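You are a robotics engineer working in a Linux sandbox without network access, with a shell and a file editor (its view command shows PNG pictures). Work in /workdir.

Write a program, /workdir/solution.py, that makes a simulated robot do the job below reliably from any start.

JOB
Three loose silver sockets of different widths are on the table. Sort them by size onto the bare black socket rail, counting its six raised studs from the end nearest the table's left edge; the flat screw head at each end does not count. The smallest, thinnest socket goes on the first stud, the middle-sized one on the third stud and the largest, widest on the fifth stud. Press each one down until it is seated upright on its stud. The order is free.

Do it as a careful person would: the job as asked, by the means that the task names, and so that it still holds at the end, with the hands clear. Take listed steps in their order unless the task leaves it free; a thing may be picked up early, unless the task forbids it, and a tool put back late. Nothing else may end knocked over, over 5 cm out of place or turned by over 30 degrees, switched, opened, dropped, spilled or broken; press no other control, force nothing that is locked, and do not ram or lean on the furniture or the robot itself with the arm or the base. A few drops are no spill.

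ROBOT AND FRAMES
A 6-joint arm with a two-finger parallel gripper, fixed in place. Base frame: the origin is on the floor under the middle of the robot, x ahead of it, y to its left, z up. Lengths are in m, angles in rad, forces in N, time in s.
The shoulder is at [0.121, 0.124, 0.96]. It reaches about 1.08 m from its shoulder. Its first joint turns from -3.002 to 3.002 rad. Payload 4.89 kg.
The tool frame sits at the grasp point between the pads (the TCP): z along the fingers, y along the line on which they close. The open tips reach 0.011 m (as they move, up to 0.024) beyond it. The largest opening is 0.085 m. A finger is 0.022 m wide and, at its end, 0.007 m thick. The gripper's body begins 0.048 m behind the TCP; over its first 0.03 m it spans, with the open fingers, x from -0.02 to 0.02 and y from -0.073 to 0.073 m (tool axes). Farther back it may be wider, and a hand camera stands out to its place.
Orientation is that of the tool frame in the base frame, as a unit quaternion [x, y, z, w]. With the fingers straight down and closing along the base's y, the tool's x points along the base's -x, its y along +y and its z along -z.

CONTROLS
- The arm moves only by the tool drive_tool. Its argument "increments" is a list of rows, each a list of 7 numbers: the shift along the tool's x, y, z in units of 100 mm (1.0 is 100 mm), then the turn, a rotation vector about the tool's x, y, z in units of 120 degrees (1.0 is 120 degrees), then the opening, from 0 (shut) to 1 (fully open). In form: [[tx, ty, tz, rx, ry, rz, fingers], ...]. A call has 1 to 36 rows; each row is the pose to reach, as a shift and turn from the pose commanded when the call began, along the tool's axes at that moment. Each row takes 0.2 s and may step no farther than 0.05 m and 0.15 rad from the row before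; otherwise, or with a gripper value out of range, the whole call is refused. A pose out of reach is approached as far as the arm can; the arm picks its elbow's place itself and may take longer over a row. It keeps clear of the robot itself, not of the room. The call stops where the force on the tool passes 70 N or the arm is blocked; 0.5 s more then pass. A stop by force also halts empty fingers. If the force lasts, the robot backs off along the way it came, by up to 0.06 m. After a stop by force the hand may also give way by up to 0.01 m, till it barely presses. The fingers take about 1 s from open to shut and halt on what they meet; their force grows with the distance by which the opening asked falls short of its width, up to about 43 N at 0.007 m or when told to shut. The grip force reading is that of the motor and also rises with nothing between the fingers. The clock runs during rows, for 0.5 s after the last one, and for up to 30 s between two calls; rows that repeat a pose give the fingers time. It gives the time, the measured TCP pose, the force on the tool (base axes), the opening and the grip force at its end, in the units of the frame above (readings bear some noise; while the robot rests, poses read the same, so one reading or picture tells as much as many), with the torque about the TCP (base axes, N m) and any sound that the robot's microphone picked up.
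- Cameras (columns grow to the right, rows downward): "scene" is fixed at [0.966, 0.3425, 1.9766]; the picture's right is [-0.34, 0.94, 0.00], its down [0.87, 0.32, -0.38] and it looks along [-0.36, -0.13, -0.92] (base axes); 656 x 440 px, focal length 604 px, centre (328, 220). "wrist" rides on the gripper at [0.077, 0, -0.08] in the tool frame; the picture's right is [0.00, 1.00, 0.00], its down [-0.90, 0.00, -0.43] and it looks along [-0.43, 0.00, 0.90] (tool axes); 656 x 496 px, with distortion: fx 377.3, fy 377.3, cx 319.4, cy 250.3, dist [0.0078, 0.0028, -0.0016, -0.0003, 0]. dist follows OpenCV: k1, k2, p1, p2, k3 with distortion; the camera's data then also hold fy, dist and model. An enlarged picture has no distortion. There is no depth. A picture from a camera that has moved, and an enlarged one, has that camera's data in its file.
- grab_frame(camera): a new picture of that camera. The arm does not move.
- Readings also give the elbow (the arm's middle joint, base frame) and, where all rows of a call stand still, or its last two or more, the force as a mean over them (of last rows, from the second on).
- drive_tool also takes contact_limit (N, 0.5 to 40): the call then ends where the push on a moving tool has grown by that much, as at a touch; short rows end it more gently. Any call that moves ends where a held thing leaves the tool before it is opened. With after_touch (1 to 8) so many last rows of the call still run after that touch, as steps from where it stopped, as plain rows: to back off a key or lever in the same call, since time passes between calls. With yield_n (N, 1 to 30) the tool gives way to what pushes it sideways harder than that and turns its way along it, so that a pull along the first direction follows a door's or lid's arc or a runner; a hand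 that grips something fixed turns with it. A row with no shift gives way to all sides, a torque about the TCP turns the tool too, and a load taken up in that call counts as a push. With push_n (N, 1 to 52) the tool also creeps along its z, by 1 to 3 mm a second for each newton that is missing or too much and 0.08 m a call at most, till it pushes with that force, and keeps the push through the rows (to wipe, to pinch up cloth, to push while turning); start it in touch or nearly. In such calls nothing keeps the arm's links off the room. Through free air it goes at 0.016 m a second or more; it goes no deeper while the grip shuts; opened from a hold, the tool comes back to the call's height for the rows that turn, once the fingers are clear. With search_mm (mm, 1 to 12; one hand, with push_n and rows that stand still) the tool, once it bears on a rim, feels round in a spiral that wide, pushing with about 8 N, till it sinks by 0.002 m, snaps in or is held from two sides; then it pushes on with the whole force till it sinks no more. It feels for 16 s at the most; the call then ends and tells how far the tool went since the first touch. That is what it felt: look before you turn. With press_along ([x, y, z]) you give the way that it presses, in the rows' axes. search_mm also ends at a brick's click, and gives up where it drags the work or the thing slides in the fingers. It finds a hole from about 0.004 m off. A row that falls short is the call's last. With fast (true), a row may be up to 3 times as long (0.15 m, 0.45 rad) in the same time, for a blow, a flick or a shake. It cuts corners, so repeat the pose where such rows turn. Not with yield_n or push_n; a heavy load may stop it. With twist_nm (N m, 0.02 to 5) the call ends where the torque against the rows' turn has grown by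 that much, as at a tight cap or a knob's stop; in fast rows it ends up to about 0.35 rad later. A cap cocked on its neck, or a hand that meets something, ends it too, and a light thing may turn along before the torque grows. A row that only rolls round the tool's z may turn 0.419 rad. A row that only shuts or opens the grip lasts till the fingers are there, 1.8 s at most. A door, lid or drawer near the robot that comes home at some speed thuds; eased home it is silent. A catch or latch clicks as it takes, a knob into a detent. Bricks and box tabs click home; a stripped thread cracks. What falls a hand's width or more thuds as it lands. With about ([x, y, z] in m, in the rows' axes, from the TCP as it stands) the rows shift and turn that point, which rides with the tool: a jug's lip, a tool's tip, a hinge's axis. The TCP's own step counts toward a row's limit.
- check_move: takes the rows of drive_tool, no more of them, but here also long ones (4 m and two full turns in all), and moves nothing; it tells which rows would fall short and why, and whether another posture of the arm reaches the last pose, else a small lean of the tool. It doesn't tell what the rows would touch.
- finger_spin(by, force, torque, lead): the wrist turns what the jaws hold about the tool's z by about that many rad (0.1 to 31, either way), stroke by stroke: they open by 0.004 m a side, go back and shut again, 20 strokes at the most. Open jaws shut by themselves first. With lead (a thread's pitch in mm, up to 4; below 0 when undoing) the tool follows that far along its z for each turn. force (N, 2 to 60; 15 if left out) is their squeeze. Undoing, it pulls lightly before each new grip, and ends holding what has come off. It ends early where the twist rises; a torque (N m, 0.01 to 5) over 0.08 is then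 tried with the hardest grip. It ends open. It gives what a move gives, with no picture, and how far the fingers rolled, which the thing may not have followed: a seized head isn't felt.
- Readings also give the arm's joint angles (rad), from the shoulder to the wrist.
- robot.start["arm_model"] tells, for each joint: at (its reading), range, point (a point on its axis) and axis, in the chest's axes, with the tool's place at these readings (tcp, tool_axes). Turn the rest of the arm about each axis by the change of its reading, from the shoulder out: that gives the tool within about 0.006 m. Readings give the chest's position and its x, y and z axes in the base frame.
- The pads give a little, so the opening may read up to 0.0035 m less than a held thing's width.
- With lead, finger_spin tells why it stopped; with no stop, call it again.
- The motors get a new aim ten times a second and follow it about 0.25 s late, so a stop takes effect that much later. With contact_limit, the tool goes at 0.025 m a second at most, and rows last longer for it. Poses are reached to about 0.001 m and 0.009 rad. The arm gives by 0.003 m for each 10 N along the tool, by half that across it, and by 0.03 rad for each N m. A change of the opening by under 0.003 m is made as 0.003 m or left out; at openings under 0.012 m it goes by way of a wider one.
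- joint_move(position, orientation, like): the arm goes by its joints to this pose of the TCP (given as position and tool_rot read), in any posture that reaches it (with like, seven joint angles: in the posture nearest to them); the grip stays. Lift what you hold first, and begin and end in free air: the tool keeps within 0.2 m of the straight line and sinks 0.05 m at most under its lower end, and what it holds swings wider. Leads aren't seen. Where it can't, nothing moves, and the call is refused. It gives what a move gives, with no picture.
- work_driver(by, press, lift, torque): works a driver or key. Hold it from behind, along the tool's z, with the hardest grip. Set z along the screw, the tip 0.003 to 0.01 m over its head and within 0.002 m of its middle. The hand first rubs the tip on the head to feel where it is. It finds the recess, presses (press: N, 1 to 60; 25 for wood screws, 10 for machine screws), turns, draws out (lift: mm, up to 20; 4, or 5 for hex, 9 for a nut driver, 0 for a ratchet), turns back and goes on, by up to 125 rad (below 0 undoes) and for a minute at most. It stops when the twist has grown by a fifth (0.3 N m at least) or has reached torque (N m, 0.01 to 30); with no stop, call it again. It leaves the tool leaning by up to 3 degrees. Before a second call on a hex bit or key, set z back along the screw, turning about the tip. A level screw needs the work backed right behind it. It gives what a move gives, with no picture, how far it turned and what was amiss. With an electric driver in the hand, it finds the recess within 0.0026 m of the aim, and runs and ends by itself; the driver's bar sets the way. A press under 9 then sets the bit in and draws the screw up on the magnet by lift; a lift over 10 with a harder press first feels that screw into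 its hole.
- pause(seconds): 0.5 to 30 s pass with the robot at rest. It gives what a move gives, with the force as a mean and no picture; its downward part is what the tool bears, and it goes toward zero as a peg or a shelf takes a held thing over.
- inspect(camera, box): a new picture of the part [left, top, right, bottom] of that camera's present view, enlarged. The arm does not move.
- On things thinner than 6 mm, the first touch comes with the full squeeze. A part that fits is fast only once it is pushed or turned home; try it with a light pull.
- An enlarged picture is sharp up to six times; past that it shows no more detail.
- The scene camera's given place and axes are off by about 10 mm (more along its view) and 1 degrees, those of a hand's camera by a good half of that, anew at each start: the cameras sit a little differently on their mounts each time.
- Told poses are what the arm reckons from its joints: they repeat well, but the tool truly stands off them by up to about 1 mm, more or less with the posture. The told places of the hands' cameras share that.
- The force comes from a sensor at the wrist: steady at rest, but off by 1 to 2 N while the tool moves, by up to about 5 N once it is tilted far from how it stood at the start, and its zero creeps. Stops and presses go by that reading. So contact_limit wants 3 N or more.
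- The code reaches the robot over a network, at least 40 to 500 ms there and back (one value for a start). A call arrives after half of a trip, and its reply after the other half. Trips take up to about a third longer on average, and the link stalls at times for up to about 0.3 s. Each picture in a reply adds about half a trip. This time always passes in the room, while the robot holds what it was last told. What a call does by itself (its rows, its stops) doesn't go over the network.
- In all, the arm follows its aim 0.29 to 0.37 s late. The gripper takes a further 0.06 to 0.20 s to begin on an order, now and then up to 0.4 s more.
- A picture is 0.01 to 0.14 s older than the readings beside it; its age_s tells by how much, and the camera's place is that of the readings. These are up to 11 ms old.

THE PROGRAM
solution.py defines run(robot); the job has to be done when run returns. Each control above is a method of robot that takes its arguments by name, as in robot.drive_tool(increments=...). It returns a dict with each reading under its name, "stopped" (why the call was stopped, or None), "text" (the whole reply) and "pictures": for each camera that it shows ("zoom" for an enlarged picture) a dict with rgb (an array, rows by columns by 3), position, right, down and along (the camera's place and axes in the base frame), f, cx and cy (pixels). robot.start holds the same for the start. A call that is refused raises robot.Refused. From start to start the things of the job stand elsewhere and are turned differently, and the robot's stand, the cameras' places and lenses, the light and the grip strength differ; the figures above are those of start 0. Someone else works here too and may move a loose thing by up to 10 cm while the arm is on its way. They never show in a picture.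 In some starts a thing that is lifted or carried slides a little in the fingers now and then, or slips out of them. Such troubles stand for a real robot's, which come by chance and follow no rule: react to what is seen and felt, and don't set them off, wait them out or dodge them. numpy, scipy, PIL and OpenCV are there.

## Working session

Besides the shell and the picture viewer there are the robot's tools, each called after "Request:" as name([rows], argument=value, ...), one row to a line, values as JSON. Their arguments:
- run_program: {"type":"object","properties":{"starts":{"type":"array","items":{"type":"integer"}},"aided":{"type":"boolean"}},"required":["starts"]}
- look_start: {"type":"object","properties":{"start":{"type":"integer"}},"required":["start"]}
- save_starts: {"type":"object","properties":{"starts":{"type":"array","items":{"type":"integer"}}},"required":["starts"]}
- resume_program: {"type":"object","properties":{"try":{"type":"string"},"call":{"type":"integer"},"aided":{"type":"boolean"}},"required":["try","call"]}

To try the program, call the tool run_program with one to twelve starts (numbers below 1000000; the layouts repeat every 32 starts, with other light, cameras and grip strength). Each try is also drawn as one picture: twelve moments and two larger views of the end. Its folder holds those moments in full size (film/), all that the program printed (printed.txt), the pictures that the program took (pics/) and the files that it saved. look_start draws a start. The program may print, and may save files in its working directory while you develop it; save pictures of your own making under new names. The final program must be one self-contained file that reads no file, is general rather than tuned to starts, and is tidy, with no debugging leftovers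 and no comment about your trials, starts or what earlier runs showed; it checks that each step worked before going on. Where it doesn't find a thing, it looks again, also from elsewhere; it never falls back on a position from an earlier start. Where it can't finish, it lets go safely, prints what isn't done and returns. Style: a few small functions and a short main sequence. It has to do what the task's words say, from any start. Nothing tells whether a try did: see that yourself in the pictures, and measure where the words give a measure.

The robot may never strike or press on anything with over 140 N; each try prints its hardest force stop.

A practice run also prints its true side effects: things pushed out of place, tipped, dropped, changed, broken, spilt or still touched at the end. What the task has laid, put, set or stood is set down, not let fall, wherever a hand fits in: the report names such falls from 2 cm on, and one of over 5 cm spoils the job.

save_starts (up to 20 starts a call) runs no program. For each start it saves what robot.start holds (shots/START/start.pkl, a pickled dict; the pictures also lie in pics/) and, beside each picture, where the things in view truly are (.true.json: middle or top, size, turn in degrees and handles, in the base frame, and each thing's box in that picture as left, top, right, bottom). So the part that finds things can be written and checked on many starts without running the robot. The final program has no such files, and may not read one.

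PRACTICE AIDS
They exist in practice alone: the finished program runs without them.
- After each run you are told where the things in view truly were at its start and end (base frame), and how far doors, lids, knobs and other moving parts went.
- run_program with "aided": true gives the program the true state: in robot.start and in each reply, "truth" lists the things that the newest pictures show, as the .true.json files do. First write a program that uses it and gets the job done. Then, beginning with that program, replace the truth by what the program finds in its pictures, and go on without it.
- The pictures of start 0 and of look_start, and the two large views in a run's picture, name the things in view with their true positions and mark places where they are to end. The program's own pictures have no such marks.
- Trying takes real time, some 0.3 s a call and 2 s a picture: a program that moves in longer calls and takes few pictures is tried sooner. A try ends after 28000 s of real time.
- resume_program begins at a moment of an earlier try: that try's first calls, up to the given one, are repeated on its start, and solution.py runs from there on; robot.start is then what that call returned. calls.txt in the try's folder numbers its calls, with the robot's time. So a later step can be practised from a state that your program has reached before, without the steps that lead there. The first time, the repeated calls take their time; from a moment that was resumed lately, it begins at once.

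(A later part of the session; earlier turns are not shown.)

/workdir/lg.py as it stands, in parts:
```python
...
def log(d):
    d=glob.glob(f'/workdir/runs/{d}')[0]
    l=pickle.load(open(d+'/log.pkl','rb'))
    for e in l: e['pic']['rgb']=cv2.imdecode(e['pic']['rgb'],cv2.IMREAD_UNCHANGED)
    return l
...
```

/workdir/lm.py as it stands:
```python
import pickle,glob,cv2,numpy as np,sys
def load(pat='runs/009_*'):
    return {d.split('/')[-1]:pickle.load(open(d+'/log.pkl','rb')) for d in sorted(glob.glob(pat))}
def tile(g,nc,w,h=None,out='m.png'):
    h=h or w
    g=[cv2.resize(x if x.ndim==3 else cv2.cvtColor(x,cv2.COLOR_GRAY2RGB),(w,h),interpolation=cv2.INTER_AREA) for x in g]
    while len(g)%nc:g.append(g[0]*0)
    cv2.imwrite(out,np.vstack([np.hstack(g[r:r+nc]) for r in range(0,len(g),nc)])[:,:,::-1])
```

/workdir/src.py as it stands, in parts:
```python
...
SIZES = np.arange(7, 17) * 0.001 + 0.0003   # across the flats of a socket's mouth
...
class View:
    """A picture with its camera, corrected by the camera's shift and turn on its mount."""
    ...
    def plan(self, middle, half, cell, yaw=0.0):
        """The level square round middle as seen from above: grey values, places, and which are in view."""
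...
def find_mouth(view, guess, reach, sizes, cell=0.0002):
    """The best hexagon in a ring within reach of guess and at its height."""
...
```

View /workdir/m.png

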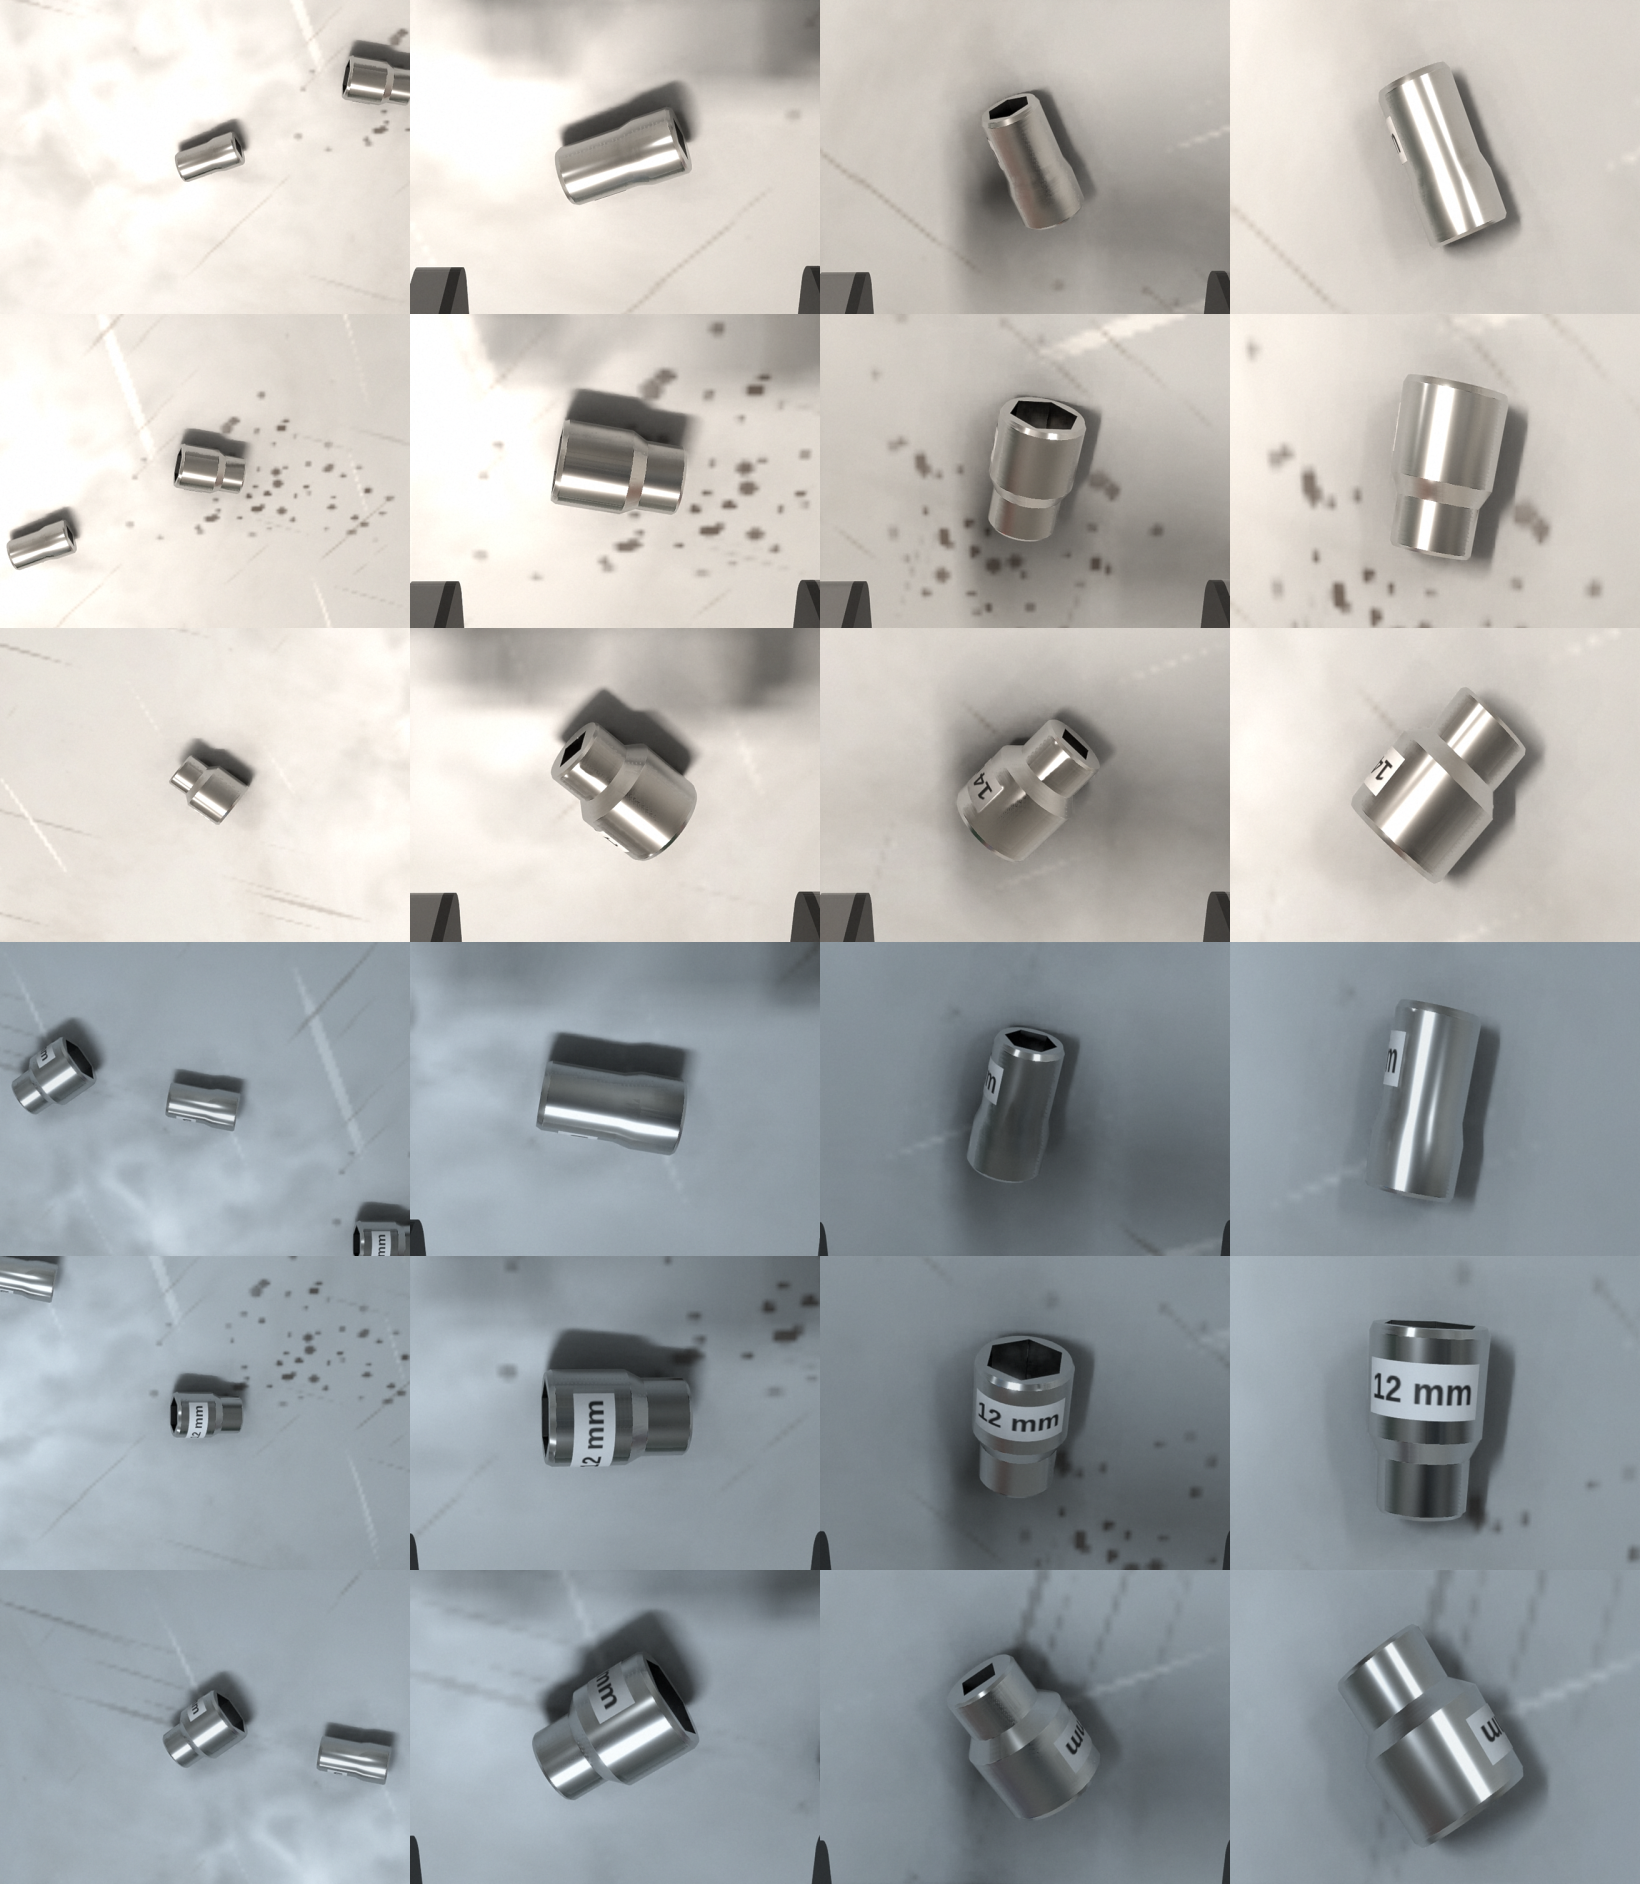

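```bash
cd /workdir && cat src.py && cat build.sh dbg.py sm.sh lg.py
```

```text
"""Sorts three loose sockets by size onto the first, third and fifth stud of a socket rail."""
from collections import namedtuple

import cv2
import numpy as np
from scipy.optimize import least_squares
from scipy.spatial.transform import Rotation

UP = np.array([0.0, 0.0, 1.0])
QUARTER = np.pi / 2
TABLE_Z = 0.720
SEAT_Z = TABLE_Z + 0.009                    # foot of a seated socket
STUD_Z = TABLE_Z + 0.015                    # top of a stud
PITCH = 0.033                               # from stud to stud
STUDS = (0, 2, 4)                           # for the small, middle and large socket
LENGTH, FOOT_RADIUS, SQUARE = 0.025, 0.00675, 0.0066
SIZES = np.arange(7, 17) * 0.001 + 0.0003   # across the flats of a socket's mouth
SURE = 0.62                                 # least score of a socket's mouth
WIDEST, TIPS = 0.085, 0.024                 # largest opening; shut fingertips beyond the TCP
GRIP = 0.0095                               # a held socket's mouth beyond the TCP
CARRY_Z = TABLE_Z + 0.071                   # of the TCP: a held socket clears a standing one

Mouth = namedtuple("Mouth", "score place flats turn")


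class Trouble(Exception):
    """A step did not work."""


class Socket:
    """A socket's size, its stud, and where its mouth was last seen."""

    def __init__(self, mouth, stud):
        self.flats, self.place, self.stud = mouth.flats, mouth.place, stud
        self.width = 2 * rim_radius(self.flats) + 0.001
        self.seated = False


class Rail:
    """The studs, from the robot's left to its right; yaw points across the rail, away from the robot."""

    def __init__(self, pose):
        self.studs = pose[:3] + np.outer(np.arange(6) * PITCH, heading(pose[3]))
        self.middle, self.yaw = self.studs.mean(axis=0), pose[3] + QUARTER

    def at(self, right, behind, z):
        return level(self.middle + right * heading(self.yaw - QUARTER) + behind * heading(self.yaw), z)

    def behind(self, point):
        return (point - self.middle) @ heading(self.yaw)

    def covers(self, point):
        return abs(self.behind(point) + 0.005) < 0.025 and np.linalg.norm((point - self.middle)[:2]) < 0.125


# ---------------------------------------------------------------- geometry

def heading(yaw):
    return np.array([np.cos(yaw), np.sin(yaw), 0.0])


def level(point, z):
    return np.array([point[0], point[1], z])


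def turned(rotation_vector):
    return Rotation.from_rotvec(rotation_vector).as_matrix()


def down(yaw, lean=0.0):
    """Tool axes with the hand camera looking towards yaw, and the fingers down but for a lean that way."""
    return turned(yaw * UP) @ turned([0.0, np.pi - lean, 0.0])


def wrap(angle, period):
    return (angle + period / 2) % period - period / 2


def rim_radius(flats):
    return flats / np.sqrt(3) + 0.00095


def polygon(flats, turn, sides):
    """Points on a regular polygon's sides, and their normals, as complex numbers."""
    normals = np.repeat(np.exp(1j * (turn + np.arange(sides) * 2 * np.pi / sides)), 10)
    along = 0.86 * np.tan(np.pi / sides) * np.tile(np.linspace(-1, 1, 10), sides)
    return flats / 2 * normals * (1 + 1j * along), normals


def circle(radius):
    normals = np.exp(2j * np.pi * np.arange(60) / 60)
    return radius * normals, normals


# ---------------------------------------------------------------- pictures

class View:
    """A picture with its camera, corrected by the camera's shift and turn on its mount."""

    def __init__(self, picture, mount=np.zeros(6)):
        told = np.array([picture["right"], picture["down"], picture["along"]]).T
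        self.picture = picture
        self.place, self.axes = picture["position"] + told @ mount[:3], told @ turned(mount[3:])
        self.f, self.centre = picture["f"], np.array([picture["cx"], picture["cy"]])

    def grey(self):
        return self.picture["rgb"].mean(axis=2, dtype=np.float32)

    def pixel(self, points):
        seen = (points - self.place) @ self.axes
        return self.centre + self.f * seen[..., :2] / np.maximum(seen[..., 2:], 1e-6)

    def point(self, pixel, z):
        ray = self.axes @ np.append((pixel - self.centre) / self.f, 1.0)
        return self.place + ray * (z - self.place[2]) / ray[2]

    def plan(self, middle, half, cell, yaw=0.0):
        """The level square round middle as seen from above: grey values, places, and which are in view."""
        steps = np.arange(-round(half / cell), round(half / cell) + 1) * cell
        places = middle + steps[None, :, None] * heading(yaw) + steps[:, None, None] * heading(yaw + QUARTER)
        grey, pixels = self.grey(), self.pixel(places).astype(np.float32)
        inside = cv2.remap(np.ones_like(grey), pixels, None, cv2.INTER_LINEAR) > 0.99
        return cv2.remap(grey, pixels, None, cv2.INTER_LINEAR, borderMode=cv2.BORDER_REPLICATE), places, inside


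def brightness(grey, blur):
    return np.log(cv2.GaussianBlur(grey, (0, 0), blur) + 15)


def disc(size):
    return cv2.getStructuringElement(cv2.MORPH_ELLIPSE, (size, size))


def peaks(score, size, least):
    """Row and column of each local maximum above least, the strongest first."""
    found = np.argwhere((score >= cv2.dilate(score, np.ones((size, size), np.uint8))) & (score > least))
    return found[np.argsort(-score[tuple(found.T)])]


def edge_field(grey, blur, spread=1):
    """Edges as complex numbers of twice their angle, sized against the strongest edge within spread."""
    dy, dx = np.gradient(cv2.GaussianBlur(np.log(grey + 15), (0, 0), blur))
    slope = (dx + 1j * dy) * blur
    strongest = cv2.dilate(abs(slope).astype(np.float32), np.ones((spread, spread), np.uint8))
    return slope * slope / (strongest ** 2 + 0.02 ** 2)


def outline_score(field, cell, points, normals):
    """For each cell, how well an outline centred on it follows the edges (up to 1)."""
    cells = np.rint(np.c_[points.imag, points.real] / cell).astype(int)
    half = abs(cells).max()
    kernel = np.zeros((2 * half + 1,) * 2, np.complex64)
    np.add.at(kernel, tuple(cells.T + half), normals ** 2 / len(points))
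    return sum(cv2.filter2D(np.ascontiguousarray(part(field), np.float32), -1, part(kernel).copy(),
                            borderType=cv2.BORDER_CONSTANT) for part in (np.real, np.imag))


def edge_match(view, field, points, tangents):
    """How well the picture's edges follow each of these points in space along its tangent."""
    pixels = view.pixel(points)
    way = (view.pixel(points + 1e-4 * tangents) - pixels) @ [1, 1j]
    real, imag = (cv2.remap(part(field).astype(np.float32), pixels.astype(np.float32), None, cv2.INTER_LINEAR)
                  for part in (np.real, np.imag))
    return -np.real((real - 1j * imag) * (way / abs(way)) ** 2)


def climb(score, start, spread, rounds):
    """A local maximum of score, which takes a batch of guesses: (value, place)."""
    random = np.random.default_rng(0)
    for k in range(rounds):
        guesses = start + np.vstack([0 * spread, random.normal(size=(200, len(start))) * spread * 0.9 ** k])
        values = score(guesses)
        start = guesses[values.argmax()]
    return values.max(), start


def find_stud_row(view, middle, half):
    """Six evenly spaced light spots on a dark bar, as a rail's pose; None if there are none."""
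    cell = 0.001
    grey, places, inside = view.plan(middle, half, cell)
    light = brightness(grey, 1.0)
    spot = cv2.GaussianBlur(light - cv2.morphologyEx(light, cv2.MORPH_OPEN, disc(13)), (0, 0), 2.0) * inside
    spots, spot = peaks(spot, 11, 0.15)[:600], cv2.dilate(spot, np.ones((3, 3), np.uint8))

    def read(image, cells):
        return image[tuple(np.clip(np.rint(cells).astype(int), 0, len(image) - 1).T)]

    best, pose = 0.3, None
    for first in spots:
        for last in spots[abs(np.linalg.norm(spots - first, axis=1) * cell / (5 * PITCH) - 1) < 0.09]:
            line, side = np.linspace(first, last, 11), (last - first)[::-1] * [1, -1] * 0.022 / (5 * PITCH)
            beside = min(np.median(read(light, line + side)), np.median(read(light, line - side)))
            studs, gaps = line[::2], line[1::2]
            score = min(read(spot, studs).min() - read(spot, gaps).max(), 3 * (beside - read(light, gaps).mean()))
            left, right = places[tuple(first)], places[tuple(last)]
            if score > best and np.cross(right, left)[2] > 0:
                yaw = np.arctan2(*(right - left)[1::-1])
                best, pose = score, np.append((left + right) / 2 - 2.5 * PITCH * heading(yaw), yaw)
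    return pose


def find_stud(view, guess, yaw, reach):
    """The middle of the light square within reach of guess; None if its four sides don't show."""
    cell, side = 0.000125, 46
    grey, places, inside = view.plan(guess, reach + 0.004, cell, yaw)
    sides = []
    for axis, band in ((0, (side - 11, 1)), (1, (1, side - 11))):
        rise = cv2.blur(np.tanh(np.gradient(brightness(grey, 3.0), axis=axis) * 10), band)
        sides += [np.roll(rise, side // 2, axis), -np.roll(rise, -side // 2, axis)]
    score = np.sqrt(np.maximum(sides, 0)).mean(axis=0) * inside * (np.linalg.norm(places - guess, axis=2) <= reach)
    peak = np.unravel_index(score.argmax(), score.shape)
    return places[peak] if np.min(sides, axis=0)[peak] > 0.15 and score[peak] > 0 else None


def small_things(view, middle, half):
    """Places where edges run all ways within a socket's width, the plainest case first."""
    grey, places, inside = view.plan(middle, half, 0.001)
    dy, dx = np.gradient(brightness(grey, 1.0))
    size, angle = np.hypot(dx, dy), 2 * np.arctan2(dy, dx)
    total, real, imag = (cv2.GaussianBlur(size * part, (0, 0), 4.5) for part in (1, np.cos(angle), np.sin(angle)))
    return places[tuple(peaks((total - np.hypot(real, imag)) * inside, 25, 0.05).T)]


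def find_mouth(view, guess, reach, sizes, cell=0.0002):
    """The best hexagon in a ring within reach of guess and at its height."""
    grey, places, inside = view.plan(guess, reach + 0.012, cell)
    field, within = edge_field(grey, 1.0) * inside, np.linalg.norm(places - guess, axis=2) <= reach
    turns, mouths = np.radians(np.arange(0, 60, 5)), []
    for flats in sizes:
        ring = outline_score(field, cell, *circle(rim_radius(flats)))
        sides = np.array([outline_score(field, cell, *polygon(flats, turn, 6)) for turn in turns])
        score = (2 * sides - np.roll(sides, 6, axis=0) + ring) / 3 * within
        peak = np.unravel_index(score.argmax(), score.shape)
        mouths.append(Mouth(score[peak], places[peak[1:]], flats, turns[peak[0]]))
    return max(mouths, key=lambda mouth: mouth.score)


def find_square(view, mouth):
    """The turn of the square hole, seen from straight above; two of its sides run along the hexagon's."""
    cell, middle = 0.0001, mouth.place - 0.02 * UP
    grey, places, _ = view.plan(middle, 0.006, cell)
    field, within = edge_field(grey, 1.2), np.linalg.norm(places - middle, axis=2) < 0.0006
    return max(mouth.turn + np.arange(3) * np.pi / 3,
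               key=lambda turn: outline_score(field, cell, *polygon(SQUARE, turn, 4))[within].max())


def find_held(view, axes, guess, flats):
    """A held socket's pose, from its mouth and the near edge of its foot: (score, foot, axes)."""
    def spatial(numbers):
        return np.c_[numbers.real, numbers.imag, np.zeros(len(numbers))]

    mouth = find_mouth(view, guess, 0.012, [0.95 * flats, flats])
    (sides, across), (ring, outward) = polygon(flats, mouth.turn, 6), circle(rim_radius(flats))
    near = np.exp(1j * (np.arctan2(axes[1, 0], axes[0, 0]) + np.linspace(-0.9, 0.9, 30)))
    points = np.vstack([spatial(sides), spatial(ring), spatial(near * FOOT_RADIUS) - LENGTH * UP])
    tangents = spatial(1j * np.concatenate([across, outward, near]))
    ray = (mouth.place - view.place) / np.linalg.norm(mouth.place - view.place)
    shifts = np.array([axes[:, 1], np.cross(axes[:, 1], ray), ray])

    def pose(x):
        tilt = turned(x[:, 3:4] * axes[:, 1] + x[:, 4:5] * axes[:, 0])
        return mouth.place + x[:, :3] @ shifts, tilt @ turned(x[:, 5:] * UP)

    def scorer(field):
        def score(x):
            top, turn = pose(x)
            turn = turn.transpose(0, 2, 1)
            match = edge_match(view, field, top[:, None] + points @ turn, tangents @ turn).mean(axis=1)
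            return match - 0.04 * np.tanh((x[:, 3] / 0.06) ** 2)
        return score

    coarse, fine = scorer(edge_field(view.grey(), 2.5, 9)), scorer(edge_field(view.grey(), 1.2, 5))
    spread, seeds = np.array([0.0002, 0.0002, 0.001, 0.03, 0.015, 0.04]), []
    for depth in np.arange(-0.003, 0.013, 0.003):
        tilted = np.array([[0, 0, depth, tilt, 0, 0] for tilt in np.arange(-0.6, 0.6, 0.02)])
        seeds += [np.array([0, 0, depth, 0, 0, 0]), tilted[coarse(tilted).argmax()]]
    rough = sorted((climb(coarse, x, spread, 15) for x in seeds), key=lambda fit: -fit[0])
    score, x = max((climb(fine, x, spread / 2, 30) for _, x in rough[:4]), key=lambda fit: fit[0])
    top, turn = (part[0] for part in pose(x[None]))
    return score, top - LENGTH * turn[:, 2], turn @ turned(mouth.turn * UP)


def fit_rail(sightings, pose, mount):
    """Fits the rail's pose and the hand camera's error on its mount to the studs seen so far."""
    def misfit(x):
        errors = [x[4:7] / 0.005, x[7:] / 0.012, [(x[2] - STUD_Z) / 0.0005]]
        for picture, k, pixel in sightings:
            view, stud = View(picture, x[4:]), Rail(x).studs[k]
            errors.append((view.pixel(stud) - pixel) * np.linalg.norm(stud - view.place) / view.f / 0.0003)
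        return np.concatenate(errors)

    fit = least_squares(misfit, np.r_[pose, mount], loss="soft_l1", x_scale=0.001)
    return fit.x[:4], fit.x[4:]


# ---------------------------------------------------------------- the arm

class Arm:
    """Straight moves to poses in the base frame, and pictures from the hand camera."""

    def __init__(self, robot):
        self.robot, self.opening = robot, WIDEST
        self.note(robot.start)
        self.set_mount(np.zeros(6))

    def note(self, reading):
        self.reading, self.place = reading, np.array(reading["position"])
        self.axes = Rotation.from_quat(reading["tool_rot"]).as_matrix()

    def set_mount(self, mount):
        """Keeps the hand camera's error on its mount, and its place and axes in the tool's frame."""
        start = self.robot.start
        into_tool = Rotation.from_quat(start["tool_rot"]).as_matrix().T
        self.mount, self.lens = mount, View(start["pictures"]["wrist"], mount)
        self.eye, self.eye_axes = into_tool @ (self.lens.place - start["position"]), into_tool @ self.lens.axes

    def way_to(self, place, axes):
        """The shift and the turn to a pose, along the tool's axes and in the units of a row."""
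        shift = np.zeros(3) if place is None else self.axes.T @ (place - self.place)
        turn = np.zeros(3) if axes is None else Rotation.from_matrix(self.axes.T @ axes).as_rotvec()
        return np.r_[shift / 0.1, turn / np.radians(120)]
< truncated lines 323-360 >
...ading["width"] > 0.005

    def aim(self, point, yaw, distance):
        """Puts point into the middle of the hand camera's view, at this distance."""
        self.move(point - down(yaw) @ (distance * self.eye_axes[:, 2] + self.eye), down(yaw))

    def look(self, point=None, half=55):
        """The hand camera's whole view, or so many pixels round point, enlarged."""
        size = np.array(self.lens.picture["rgb"].shape[1::-1])
        box = np.r_[0, 0, size]
        if point is not None:
            seen = self.eye_axes.T @ (self.axes.T @ (point - self.place) - self.eye)
            middle = np.clip(self.lens.centre + self.lens.f * seen[:2] / seen[2], half, size - half)
            box = np.r_[middle - half, middle + half]
        reply = self.robot.inspect(camera="wrist", box=box.astype(int).tolist())
        return View(reply["pictures"]["zoom"], self.mount)


# ---------------------------------------------------------------- finding things

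def spot_rail(arm):
    """The rail's rough pose from the scene camera, with the arm moved aside if it hides the rail."""
    picture = arm.robot.start["pictures"]["scene"]
    for swing in (0.0, 0.4, -0.8):
        if swing:
            arm.move(turned(swing * UP) @ arm.place * [0.85, 0.85, 1.05])
            picture = arm.robot.grab_frame(camera="scene")["pictures"]["scene"]
        view = View(picture)
        pose = find_stud_row(view, view.point(view.centre, STUD_Z), 0.7)
        if pose is not None:
            return pose
    raise Trouble("the rail is not in sight")


def measure_rail(arm, pose):
    """Measures the rail from several sides, and with it how the hand camera sits on its mount."""
    for distance in (0.27, 0.31, 0.24):
        arm.aim(Rail(pose).middle, Rail(pose).yaw, distance)
        view = arm.look()
        seen = find_stud_row(view, Rail(pose).middle, 0.16)
        if seen is not None:
            break
    else:
        raise Trouble("the hand camera does not see the rail")
    pose, sightings = seen, []
    for turn, distance in ((0.0, None), (0.8, 0.21), (-0.8, 0.21), (0.0, 0.16)):
        rail = Rail(pose)
        if distance:
            arm.aim(rail.middle, rail.yaw + turn, distance)
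            view = arm.look()
        tops = [find_stud(view, stud, rail.yaw, 0.011) for stud in rail.studs]
        sightings += [(view.picture, k, view.pixel(top)) for k, top in enumerate(tops) if top is not None]
        pose, mount = fit_rail(sightings, pose, arm.mount)
        arm.set_mount(mount)
    if len(sightings) < 12:
        raise Trouble("too few studs were seen")
    return Rail(pose)


def survey(arm, rail):
    """Looks over the table from one place after another; yields an enlarged view of each small thing."""
    for right, behind, z, turn in ((-0.12, -0.23, 1.03, 0.0), (0.03, -0.12, 0.96, 0.5), (-0.25, -0.12, 0.96, -0.3),
                                   (-0.02, -0.30, 0.98, 0.0), (-0.25, -0.30, 0.98, 0.0)):
        arm.rise(CARRY_Z + 0.02)
        arm.move(rail.at(right, behind, z), down(rail.yaw + turn), opening=WIDEST)
        spots = small_things(arm.look(), level(arm.place, TABLE_Z + LENGTH), 0.4)
        spots = [spot for spot in spots if rail.behind(spot) < 0.07 and not rail.covers(spot)]
        for spot in sorted(spots, key=lambda spot: rail.behind(spot) > -0.03)[:14]:
            yield arm.look(spot), spot


def find_sockets(arm, rail):
    """The three sockets, each with its stud."""
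    mouths = {}
    for view, spot in survey(arm, rail):
        mouth = find_mouth(view, spot, 0.03, SIZES, 0.00025)
        if mouth.score > SURE:
            mouths[mouth.flats] = mouth
        if len(mouths) == len(STUDS):
            return [Socket(mouths[flats], stud) for flats, stud in zip(sorted(mouths), STUDS)]
    raise Trouble(f"only {len(mouths)} of the sockets were found")


def find_again(arm, rail, socket):
    """Looks for a socket that is no longer where it was."""
    for view, spot in survey(arm, rail):
        mouth = find_mouth(view, spot, 0.03, SIZES, 0.00025)
        if mouth.score > SURE and abs(mouth.flats - socket.flats) < 0.0005:
            socket.place = mouth.place
            return
    raise Trouble("the socket was not found again")


def see(arm, socket, place, reach):
    """A view of the socket's mouth within reach of place, and the mouth; None for it if it isn't there."""
    view = arm.look(place)
    mouth = find_mouth(view, place, reach, [socket.flats])
    return view, mouth if mouth.score > SURE - 0.1 else None


# ---------------------------------------------------------------- handling a socket

def close_in(arm, rail, socket, lean):
    """Looks into the socket from above, then hovers square to its hole: (mouth, yaw); None if it has gone."""
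    sideways = min(rail.yaw - QUARTER, rail.yaw + QUARTER, key=lambda yaw: heading(yaw) @ socket.place)
    axes = down(rail.yaw if rail.behind(socket.place) < -0.12 else sideways)
    arm.rise(CARRY_Z + 0.012)
    arm.move(socket.place + 0.06 * UP - axes @ level(arm.eye, 0), axes, opening=socket.width + 0.02)
    view, mouth = see(arm, socket, socket.place, 0.012)
    if mouth is None:
        return None
    yaw = rail.yaw + wrap(find_square(view, mouth) - rail.yaw, QUARTER)
    arm.go(mouth.place + 0.04 * UP, down(yaw, lean))
    _, mouth = see(arm, socket, mouth.place, 0.005)
    return mouth and (mouth, yaw)


def pick(arm, rail, socket, lean):
    """Takes the socket by its top, the fingers square to its hole; returns its hexagon's turn in the hand."""
    for _ in range(4):
        seen = close_in(arm, rail, socket, lean)
        if seen:
            break
        find_again(arm, rail, socket)
    else:
        raise Trouble("the socket is not where it was seen")
    mouth, yaw = seen
    socket.place, grip = mouth.place, mouth.place - GRIP * down(yaw, lean)[:, 2]
    arm.go(grip + 0.02 * UP, down(yaw, lean), within=0.001)
    arm.lower(grip[2], step=0.004)
    if arm.place[2] > grip[2] + 0.002:
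        raise Trouble("something is in the fingers' way")
    arm.move(opening=0, rest=2)
    if abs(arm.reading["width"] - socket.width) > 0.002:
        raise Trouble("the grip missed")
    arm.go(level(arm.place, CARRY_Z), step=0.015)
    return mouth.turn - yaw


def line_up(arm, rail, socket, turn):
    """Sets the held socket upright and square just over its stud; returns its foot's depth under the TCP."""
    view = arm.look(arm.place + 0.02 * arm.axes[:, 2], 75)
    score, foot, axes = find_held(view, arm.axes, arm.place + GRIP * arm.axes[:, 2], socket.flats)
    tilt = np.cross(axes[:, 2], UP)
    if score < 0.35 or np.linalg.norm(tilt) > 0.17:
        raise Trouble("the socket does not hang upright in the fingers")
    stud = rail.studs[socket.stud]
    top = find_stud(arm.look(stud), stud, rail.yaw, 0.004)
    spin = wrap(rail.yaw + turn - np.arctan2(axes[1, 0], axes[0, 0]), np.pi / 3)
    fix = turned(spin * UP) @ turned(tilt * (np.linalg.norm(tilt) > 0.035))
    offset = fix @ (arm.place - foot)
    arm.go((stud if top is None else top) + 0.005 * UP + offset, fix @ arm.axes, within=0.0005, step=0.01)
    return offset[2]


def put_on(arm, rail, socket):
    """Fetches the socket, brings it in from the rail's front, lowers it over its stud and lets go."""
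    stud, forward = rail.studs[socket.stud], heading(rail.yaw)
    over, top = level(stud + 0.008 * forward, CARRY_Z), level(stud, SEAT_Z + LENGTH + 0.001)
    lean = arm.lean_for(over, rail.yaw)
    turn = pick(arm, rail, socket, lean)
    arm.go(over - 0.05 * forward, down(rail.yaw, lean), step=0.025)
    for _ in range(3):
        arm.go(over, down(rail.yaw, lean), step=0.02)
        depth = line_up(arm, rail, socket, turn)
        arm.lower(SEAT_Z + depth - 0.002)
        if not arm.holds():
            raise Trouble("the socket slipped out")
        if arm.place[2] - depth < STUD_Z - 0.0025 and see(arm, socket, top, 0.0025)[1]:
            socket.place = top
            arm.move(opening=socket.width + 0.014, rest=2)
            return
        arm.rise(CARRY_Z)
    raise Trouble("the socket does not go over its stud")


def press(arm, rail, socket):
    """Presses the socket down with the shut fingertips, harder each time, till it snaps home."""
    top = level(rail.studs[socket.stud], SEAT_Z + LENGTH + 0.001)
    arm.rise(CARRY_Z)
    axes = down(rail.yaw, arm.lean_for(level(top, CARRY_Z), rail.yaw))
    arm.go(level(top - TIPS * axes[:, 2], CARRY_Z), axes)
    _, mouth = see(arm, socket, top, 0.004)
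    if mouth is None:
        raise Trouble("the socket is not standing on its stud")
    touch = mouth.place - TIPS * axes[:, 2]
    arm.move(opening=0)
    arm.go(touch + 0.005 * UP, axes, within=0.0007)
    arm.lower(touch[2] - 0.005)
    if abs(arm.place[2] - touch[2]) > 0.003:
        raise Trouble("the socket's top is not at the height of a socket on a stud")
    for force in (15, 25, 35, 43, 48):
        pushed = arm.move(rest=6, push_n=force)
        socket.seated = "snap" in str(arm.reading.get("heard"))
        if socket.seated or not pushed:
            break
    arm.move(arm.place + 0.045 * UP, step=0.01)
    if not socket.seated:
        raise Trouble("the socket did not snap home")


def let_go(arm, socket):
    """Sets a held socket down where it was taken from, and draws the open hand up."""
    if arm.holds():
        arm.rise(CARRY_Z)
        arm.move(level(socket.place, CARRY_Z), step=0.025)
        arm.lower(socket.place[2], step=0.003)
    arm.move(opening=socket.width + 0.02, rest=2)
    arm.rise(CARRY_Z + 0.02)


def seat(arm, rail, socket):
    """One attempt at a socket, ending with an empty hand."""
    try:
        put_on(arm, rail, socket)
        press(arm, rail, socket)
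    except Trouble as trouble:
        print(f"Stud {socket.stud + 1}: {trouble}.")
        let_go(arm, socket)


def check(arm, rail, sockets):
    """Looks whether the sockets stand on their studs."""
    arm.rise(CARRY_Z + 0.02)
    arm.move(opening=WIDEST)
    arm.aim(rail.middle, rail.yaw, 0.22)
    for socket in sockets:
        top = level(rail.studs[socket.stud], SEAT_Z + LENGTH)
        socket.seated = socket.seated and see(arm, socket, top, 0.003)[1] is not None


def run(robot):
    arm, sockets = Arm(robot), []
    try:
        rail = measure_rail(arm, spot_rail(arm))
        sockets = find_sockets(arm, rail)
        for _ in range(2):
            for socket in sockets:
                if not socket.seated:
                    seat(arm, rail, socket)
            check(arm, rail, sockets)
            if all(socket.seated for socket in sockets):
                print("All three sockets are seated.")
                return
    except (Trouble, robot.Refused) as trouble:
        print(f"Stopped: {trouble}.")
    done = [socket.stud for socket in sockets if socket.seated]
    print("Not done: the sockets for studs", [stud + 1 for stud in STUDS if stud not in done])
#!/bin/bash
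cd /workdir
{ cat src.py; echo; echo "_TRACED = [n for n in ('spot_rail','measure_rail','find_sockets','find_again','pick','line_up','put_on','press','let_go','check','stand_up','set_down','pick_lying') if n in globals()]"; cat dbg.py; } > solution.py
python3 -c "import solution"


# ---- practice-only tracing
import pickle as _pickle, time as _time
_LOG = []; _OUT = []; _ST = {}
def _say(*a):
    _OUT.append(' '.join(str(x) for x in a))
def _r(x, n=4):
    return None if x is None else np.round(x, n).tolist()
def _wrap(name, show):
    f = globals()[name]
    def g(*a, **k):
        r = f(*a, **k); _say('  ', name, show(r, a)); return r
    globals()[name] = g
_wrap('find_mouth', lambda r, a: f'{r.score:.2f} {_r(r.place)} {r.flats*1e3:.1f} turn {np.degrees(r.turn):.0f} off {_r((r.place-a[1])[:2]*1e3,1)}')
_wrap('find_square', lambda r, a: f'{np.degrees(r):.0f}')
_wrap('find_held', lambda r, a: f'{r[0]:.2f} foot-tcp {_r(a[1].T@(r[1]-_ST["arm"].place)*1e3,1)} tilt {_r(np.degrees(a[1].T@r[2][:,2])[:2],1)}')
_wrap('fit_rail', lambda r, a: f'{len(a[0])} {_r(r[0])} {_r(r[1][:3]*1e3,1)} {_r(np.degrees(r[1][3:]),2)}')
_wrap('find_stud_row', lambda r, a: _r(r))
_fs = find_stud
def find_stud(view, guess, yaw, reach):
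    r = _fs(view, guess, yaw, reach)
    if reach < 0.01: _say('   find_stud', None if r is None else _r((r - guess)[:2] * 1e3, 1))
    return r
def _enter(name):
    f = globals()[name]
    def g(*a, **k):
        _ST['tag'] = name; _say(name, [getattr(x, 'stud') for x in a if isinstance(x, Socket)]); return f(*a, **k)
    globals()[name] = g
for _n in _TRACED: _enter(_n)
_mv = Arm.move
def _move(self, *a, **k):
    _ST['arm'] = self; r = _mv(self, *a, **k); x = self.reading; _ST['n'] = _ST.get('n', 0) + 1
    _say('     #%d' % _ST['n'], x['time_s'], x['position'], x['wrist_force'], x['width'], {q: k[q] for q in k if q in ('push_n', 'contact_limit')} or '', x.get('heard', ''), (x['stopped'] or '')[:110])
    return r
Arm.move = _move
_lk = Arm.look
def _look(self, *a, **k):
    v = _lk(self, *a, **k); _ST['n'] = _ST.get('n', 0) + 1
    _say('     #%d look' % _ST['n'], len(_LOG), _ST.get('truth', ''))
    pic = dict(v.picture); pic['rgb'] = cv2.imencode('.png', pic['rgb'])[1]
    _LOG.append(dict(tag=_ST.get('tag'), pic=pic, mount=self.mount, p=self.place, R=self.axes, args=a, truth=_ST.get('full')))
    return v
Arm.look = _look
_run = run
def run(robot):
    insp = robot.inspect
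    class Proxy:
        def __getattr__(s, n): return getattr(robot, n)
        def check_move(s, **k):
            _ST['n'] = _ST.get('n', 0) + 1; return robot.check_move(**k)
        def inspect(s, **k):
            r = insp(**k)
            if 'truth' in r:
                _ST['full'] = r['truth']; _ST['truth'] = [(t['size'][0], t['centre'], t['yaw'], t['tilt']) for t in r['truth'] if t['name'] == 'socket']
            return r
    import builtins
    def pr(*a): _say('PRINT', *a); builtins.print(*a)
    globals()['print'] = pr
    try: _run(Proxy())
    finally:
        open('trace.txt', 'w').write('\n'.join(_OUT)); _pickle.dump(_LOG, open('log.pkl', 'wb'))
#!/bin/bash
for d in /workdir/runs/$1_*; do echo "$(basename $d): $(grep -E "find_held|find_stud None|PRINT|find_again|stand_up|pick_lying" $d/trace.txt | tr -s ' ' | sed 's/find_held/H/; s/foot-tcp //; s/tilt //; s/PRINT All three sockets are seated./OK/' | tr '\n' ';' | cut -c1-${2:-500}) snaps: $(grep -o "push_n': [0-9]*} snap" $d/trace.txt | grep -o '[0-9]*' | tr '\n' ' ')"; done
import pickle,cv2,numpy as np,glob
from lm import tile
def log(d):
    d=glob.glob(f'/workdir/runs/{d}')[0]
    l=pickle.load(open(d+'/log.pkl','rb'))
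    for e in l: e['pic']['rgb']=cv2.imdecode(e['pic']['rgb'],cv2.IMREAD_UNCHANGED)
    return l
if __name__=='__main__':
    import sys
    l=log(sys.argv[1]); idx=eval(sys.argv[2]); nc=int(sys.argv[3]); w=int(sys.argv[4]) if len(sys.argv)>4 else 656
    g=[]
    for i in idx:
        x=l[i]['pic']['rgb'].copy(); cv2.putText(x,f"{i} {l[i]['tag']}",(5,25),0,0.8,(255,255,0),2); g.append(x)
    tile(g,nc,w,w*502//656)
```

```bash
cd /workdir && sed -n 315,365p src.py; wc src.py; ls; ls runs | tail -30; cat lm.py
```

```text
        self.eye, self.eye_axes = into_tool @ (self.lens.place - start["position"]), into_tool @ self.lens.axes

    def way_to(self, place, axes):
        """The shift and the turn to a pose, along the tool's axes and in the units of a row."""
        shift = np.zeros(3) if place is None else self.axes.T @ (place - self.place)
        turn = np.zeros(3) if axes is None else Rotation.from_matrix(self.axes.T @ axes).as_rotvec()
        return np.r_[shift / 0.1, turn / np.radians(120)]

    def lean_for(self, place, yaw):
        """The least lean with which the arm reaches a little beyond place."""
        for lean in np.arange(0.0, 0.2, 0.02):
            row = [*self.way_to(place + 0.005 * heading(yaw), down(yaw, lean)).tolist(), self.opening / WIDEST]
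            if "would fall short" not in self.robot.check_move(increments=[row]):
                return lean
        raise Trouble("the stud is out of reach")

    def move(self, place=None, axes=None, opening=None, step=0.045, rest=1, **options):
        """One call of drive_tool; returns whether it ran to its end."""
        way, self.opening = self.way_to(place, axes), self.opening if opening is None else opening
        count = np.ceil(max(np.linalg.norm(way[:3]) * 0.1 / step, np.linalg.norm(way[3:]) * 15, 1))
        count = int(min(count, 36 - rest))
        rows = [[*(way * min(k / count, 1)).tolist(), self.opening / WIDEST] for k in range(1, count + rest + 1)]
        self.note(self.robot.drive_tool(increments=rows, **options))
        return not self.reading["stopped"]

    def go(self, place, axes=None, within=0.003, **options):
        """A move through free air, repeated till the TCP is within this much of place."""
        for _ in range(3):
            if not self.move(place, axes, **options):
                raise Trouble("a move was stopped: " + self.reading["stopped"])
            if np.linalg.norm(self.place - place) < within:
                return
        if np.linalg.norm(self.place - place) > 0.003:
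            raise Trouble("a pose is out of reach")

    def lower(self, z, step=0.002):
        """Straight down to z, or to the first touch."""
        self.move(level(self.place, z), step=step, rest=0, contact_limit=5)

    def rise(self, z):
        if self.place[2] < z - 0.002:
            self.move(level(self.place, z), step=0.015)

    def holds(self):
        return self.opening == 0 and self.reading["width"] > 0.005

    def aim(self, point, yaw, distance):
        """Puts point into the middle of the hand camera's view, at this distance."""
        self.move(point - down(yaw) @ (distance * self.eye_axes[:, 2] + self.eye), down(yaw))

    def look(self, point=None, half=55):
  606  3393 27826 src.py
build.sh
cal.pkl
collect.py
dbg.py
lg.py
lib.py
lm.py
m.png
mont.py
ov.py
ov0.png
ov1.png
ov2.png
ov3.png
pics
runs
shots
sm.sh
solution.py
src.py
src_v1.py
start0
t_cal.py
t_dim.py
t_find.py
t_find2.py
t_h2.py
t_h3.py
t_held.py
t_marg.py
t_moved.py
t_rail.py
t_row.py
t_spot.py
t_sq.py
vis.py
009_start1
009_start10
009_start2
009_start3
009_start5
010_start6
010_start7
011_start11
011_start12
011_start13
011_start14
011_start15
011_start7
011_start8
011_start9
012_start9
013_start16
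013_start17
013_start18
013_start19
013_start20
013_start21
013_start22
013_start23
013_start24
013_start9
014_start25
014_start26
014_start27
014_start28
import pickle,glob,cv2,numpy as np,sys
def load(pat='runs/009_*'):
    return {d.split('/')[-1]:pickle.load(open(d+'/log.pkl','rb')) for d in sorted(glob.glob(pat))}
def tile(g,nc,w,h=None,out='m.png'):
    h=h or w
    g=[cv2.resize(x if x.ndim==3 else cv2.cvtColor(x,cv2.COLOR_GRAY2RGB),(w,h),interpolation=cv2.INTER_AREA) for x in g]
    while len(g)%nc:g.append(g[0]*0)
    cv2.imwrite(out,np.vstack([np.hstack(g[r:r+nc]) for r in range(0,len(g),nc)])[:,:,::-1])
```

```bash
cd /workdir && cat t_marg.py; cat > t_size.py <<'EOF'
import glob,sys,numpy as np
from multiprocessing import Pool
import src as S
from lg import log
def one(d):
    out=[]
    for i,e in enumerate(log(d)):
        if e['tag']!='pick' or not e['args'] or not e['truth']: continue
        g=e['args'][0]
        if np.linalg.norm((g-e['p'])[:2])>0.01: continue
        ts=[t for t in e['truth'] if t['name']=='socket']
        t=min(ts,key=lambda t:np.linalg.norm(np.array(t['centre'])[:2]-g[:2]))
        v=S.View(e['pic'],e['mount'])
        sc=np.array([S.find_mouth(v,g,0.008,[s]).score for s in S.SIZES])
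        o=np.argsort(-sc)
        out.append((d,i,t['size'][0],round(S.SIZES[o[0]]*1e3,1),round(sc[o[0]],2),round(S.SIZES[o[1]]*1e3,1),round(sc[o[1]],2)))
    return out
if __name__=='__main__':
    ds=[d.split('/')[-1] for d in sorted(glob.glob('runs/01[13]_*'))]
    with Pool(4) as p: r=sum(p.map(one,ds),[])
    r.sort(key=lambda x:x[4]-x[6])
    for x in r[:12]: print(x)
    print(len(r), sorted(set((x[2],x[3]) for x in r)), min(x[4] for x in r))
EOF
nproc; time python3 t_size.py
```

```text
import glob,re,sys
from lg import *
g=[]
for f in sorted(glob.glob('/workdir/runs/%s*/trace.txt'%sys.argv[1])):
    tag=None;l=None
    for line in open(f):
        if line[0]!=' ': tag=line.split()[0]
        m=re.search(r'look (\d+)',line)
        if m: k=int(m[1])
        m=re.search(r'find_mouth ([\d.]+) \[.*?\] ([\d.]+)',line)
        if m and (0.455<float(m[1])<0.625 or (tag=='pick' and float(m[1])<0.5)):
            l=l or log(f.split('/')[-2]); x=l[k]['pic']['rgb'].copy()
            cv2.putText(x,f"{f.split('/')[-2]} {k} {tag} {m[1]} {m[2]}",(5,30),0,0.9,(255,255,0),2); g.append(x)
tile(g,5,394,301)
2
('013_start16', 16, 0.017, np.float64(12.3), np.float32(0.69), np.float64(9.3), np.float32(0.62))
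('011_start13', 25, 0.017, np.float64(12.3), np.float32(0.68), np.float64(11.3), np.float32(0.53))
('013_start24', 10, 0.014, np.float64(8.3), np.float32(0.72), np.float64(7.3), np.float32(0.56))
('013_start16', 10, 0.014, np.float64(8.3), np.float32(0.74), np.float64(7.3), np.float32(0.57))
('013_start18', 10, 0.014, np.float64(8.3), np.float32(0.76), np.float64(7.3), np.float32(0.57))
('013_start19', 10, 0.014, np.float64(8.3), np.float32(0.82), np.float64(7.3), np.float32(0.63))
('011_start14', 23, 0.014, np.float64(8.3), np.float32(0.8), np.float64(7.3), np.float32(0.6))
('011_start15', 22, 0.014, np.float64(8.3), np.float32(0.79), np.float64(7.3), np.float32(0.59))
('013_start21', 15, 0.017, np.float64(12.3), np.float32(0.7), np.float64(13.3), np.float32(0.49))
('013_start23', 9, 0.014, np.float64(8.3), np.float32(0.79), np.float64(7.3), np.float32(0.58))
('011_start15', 30, 0.019, np.float64(14.3), np.float32(0.78), np.float64(15.3), np.float32(0.56))
('011_start12', 10, 0.014, np.float64(8.3), np.float32(0.81), np.float64(7.3), np.float32(0.59))
55 [(0.014, np.float64(8.3)), (0.017, np.float64(12.3)), (0.019, np.float64(14.3))] 0.68
real	0m19.440s
user	0m34.302s
sys	0m1.193s
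```

```bash
cd /workdir && cat > t_v.py <<'EOF'
from lg import *
import src as S
g=[]
for d,i in (('013_start16',16),('011_start13',25),('013_start21',15)):
    e=log(d)[i]; v=S.View(e['pic'],e['mount']); p=e['args'][0]
    g.append(e['pic']['rgb'])
    gr,_,_=v.plan(p,0.014,0.0001); g.append(gr.astype(np.uint8))
tile(g,6,320,300)
EOF
python3 t_v.py
```

```text
(no output)
```

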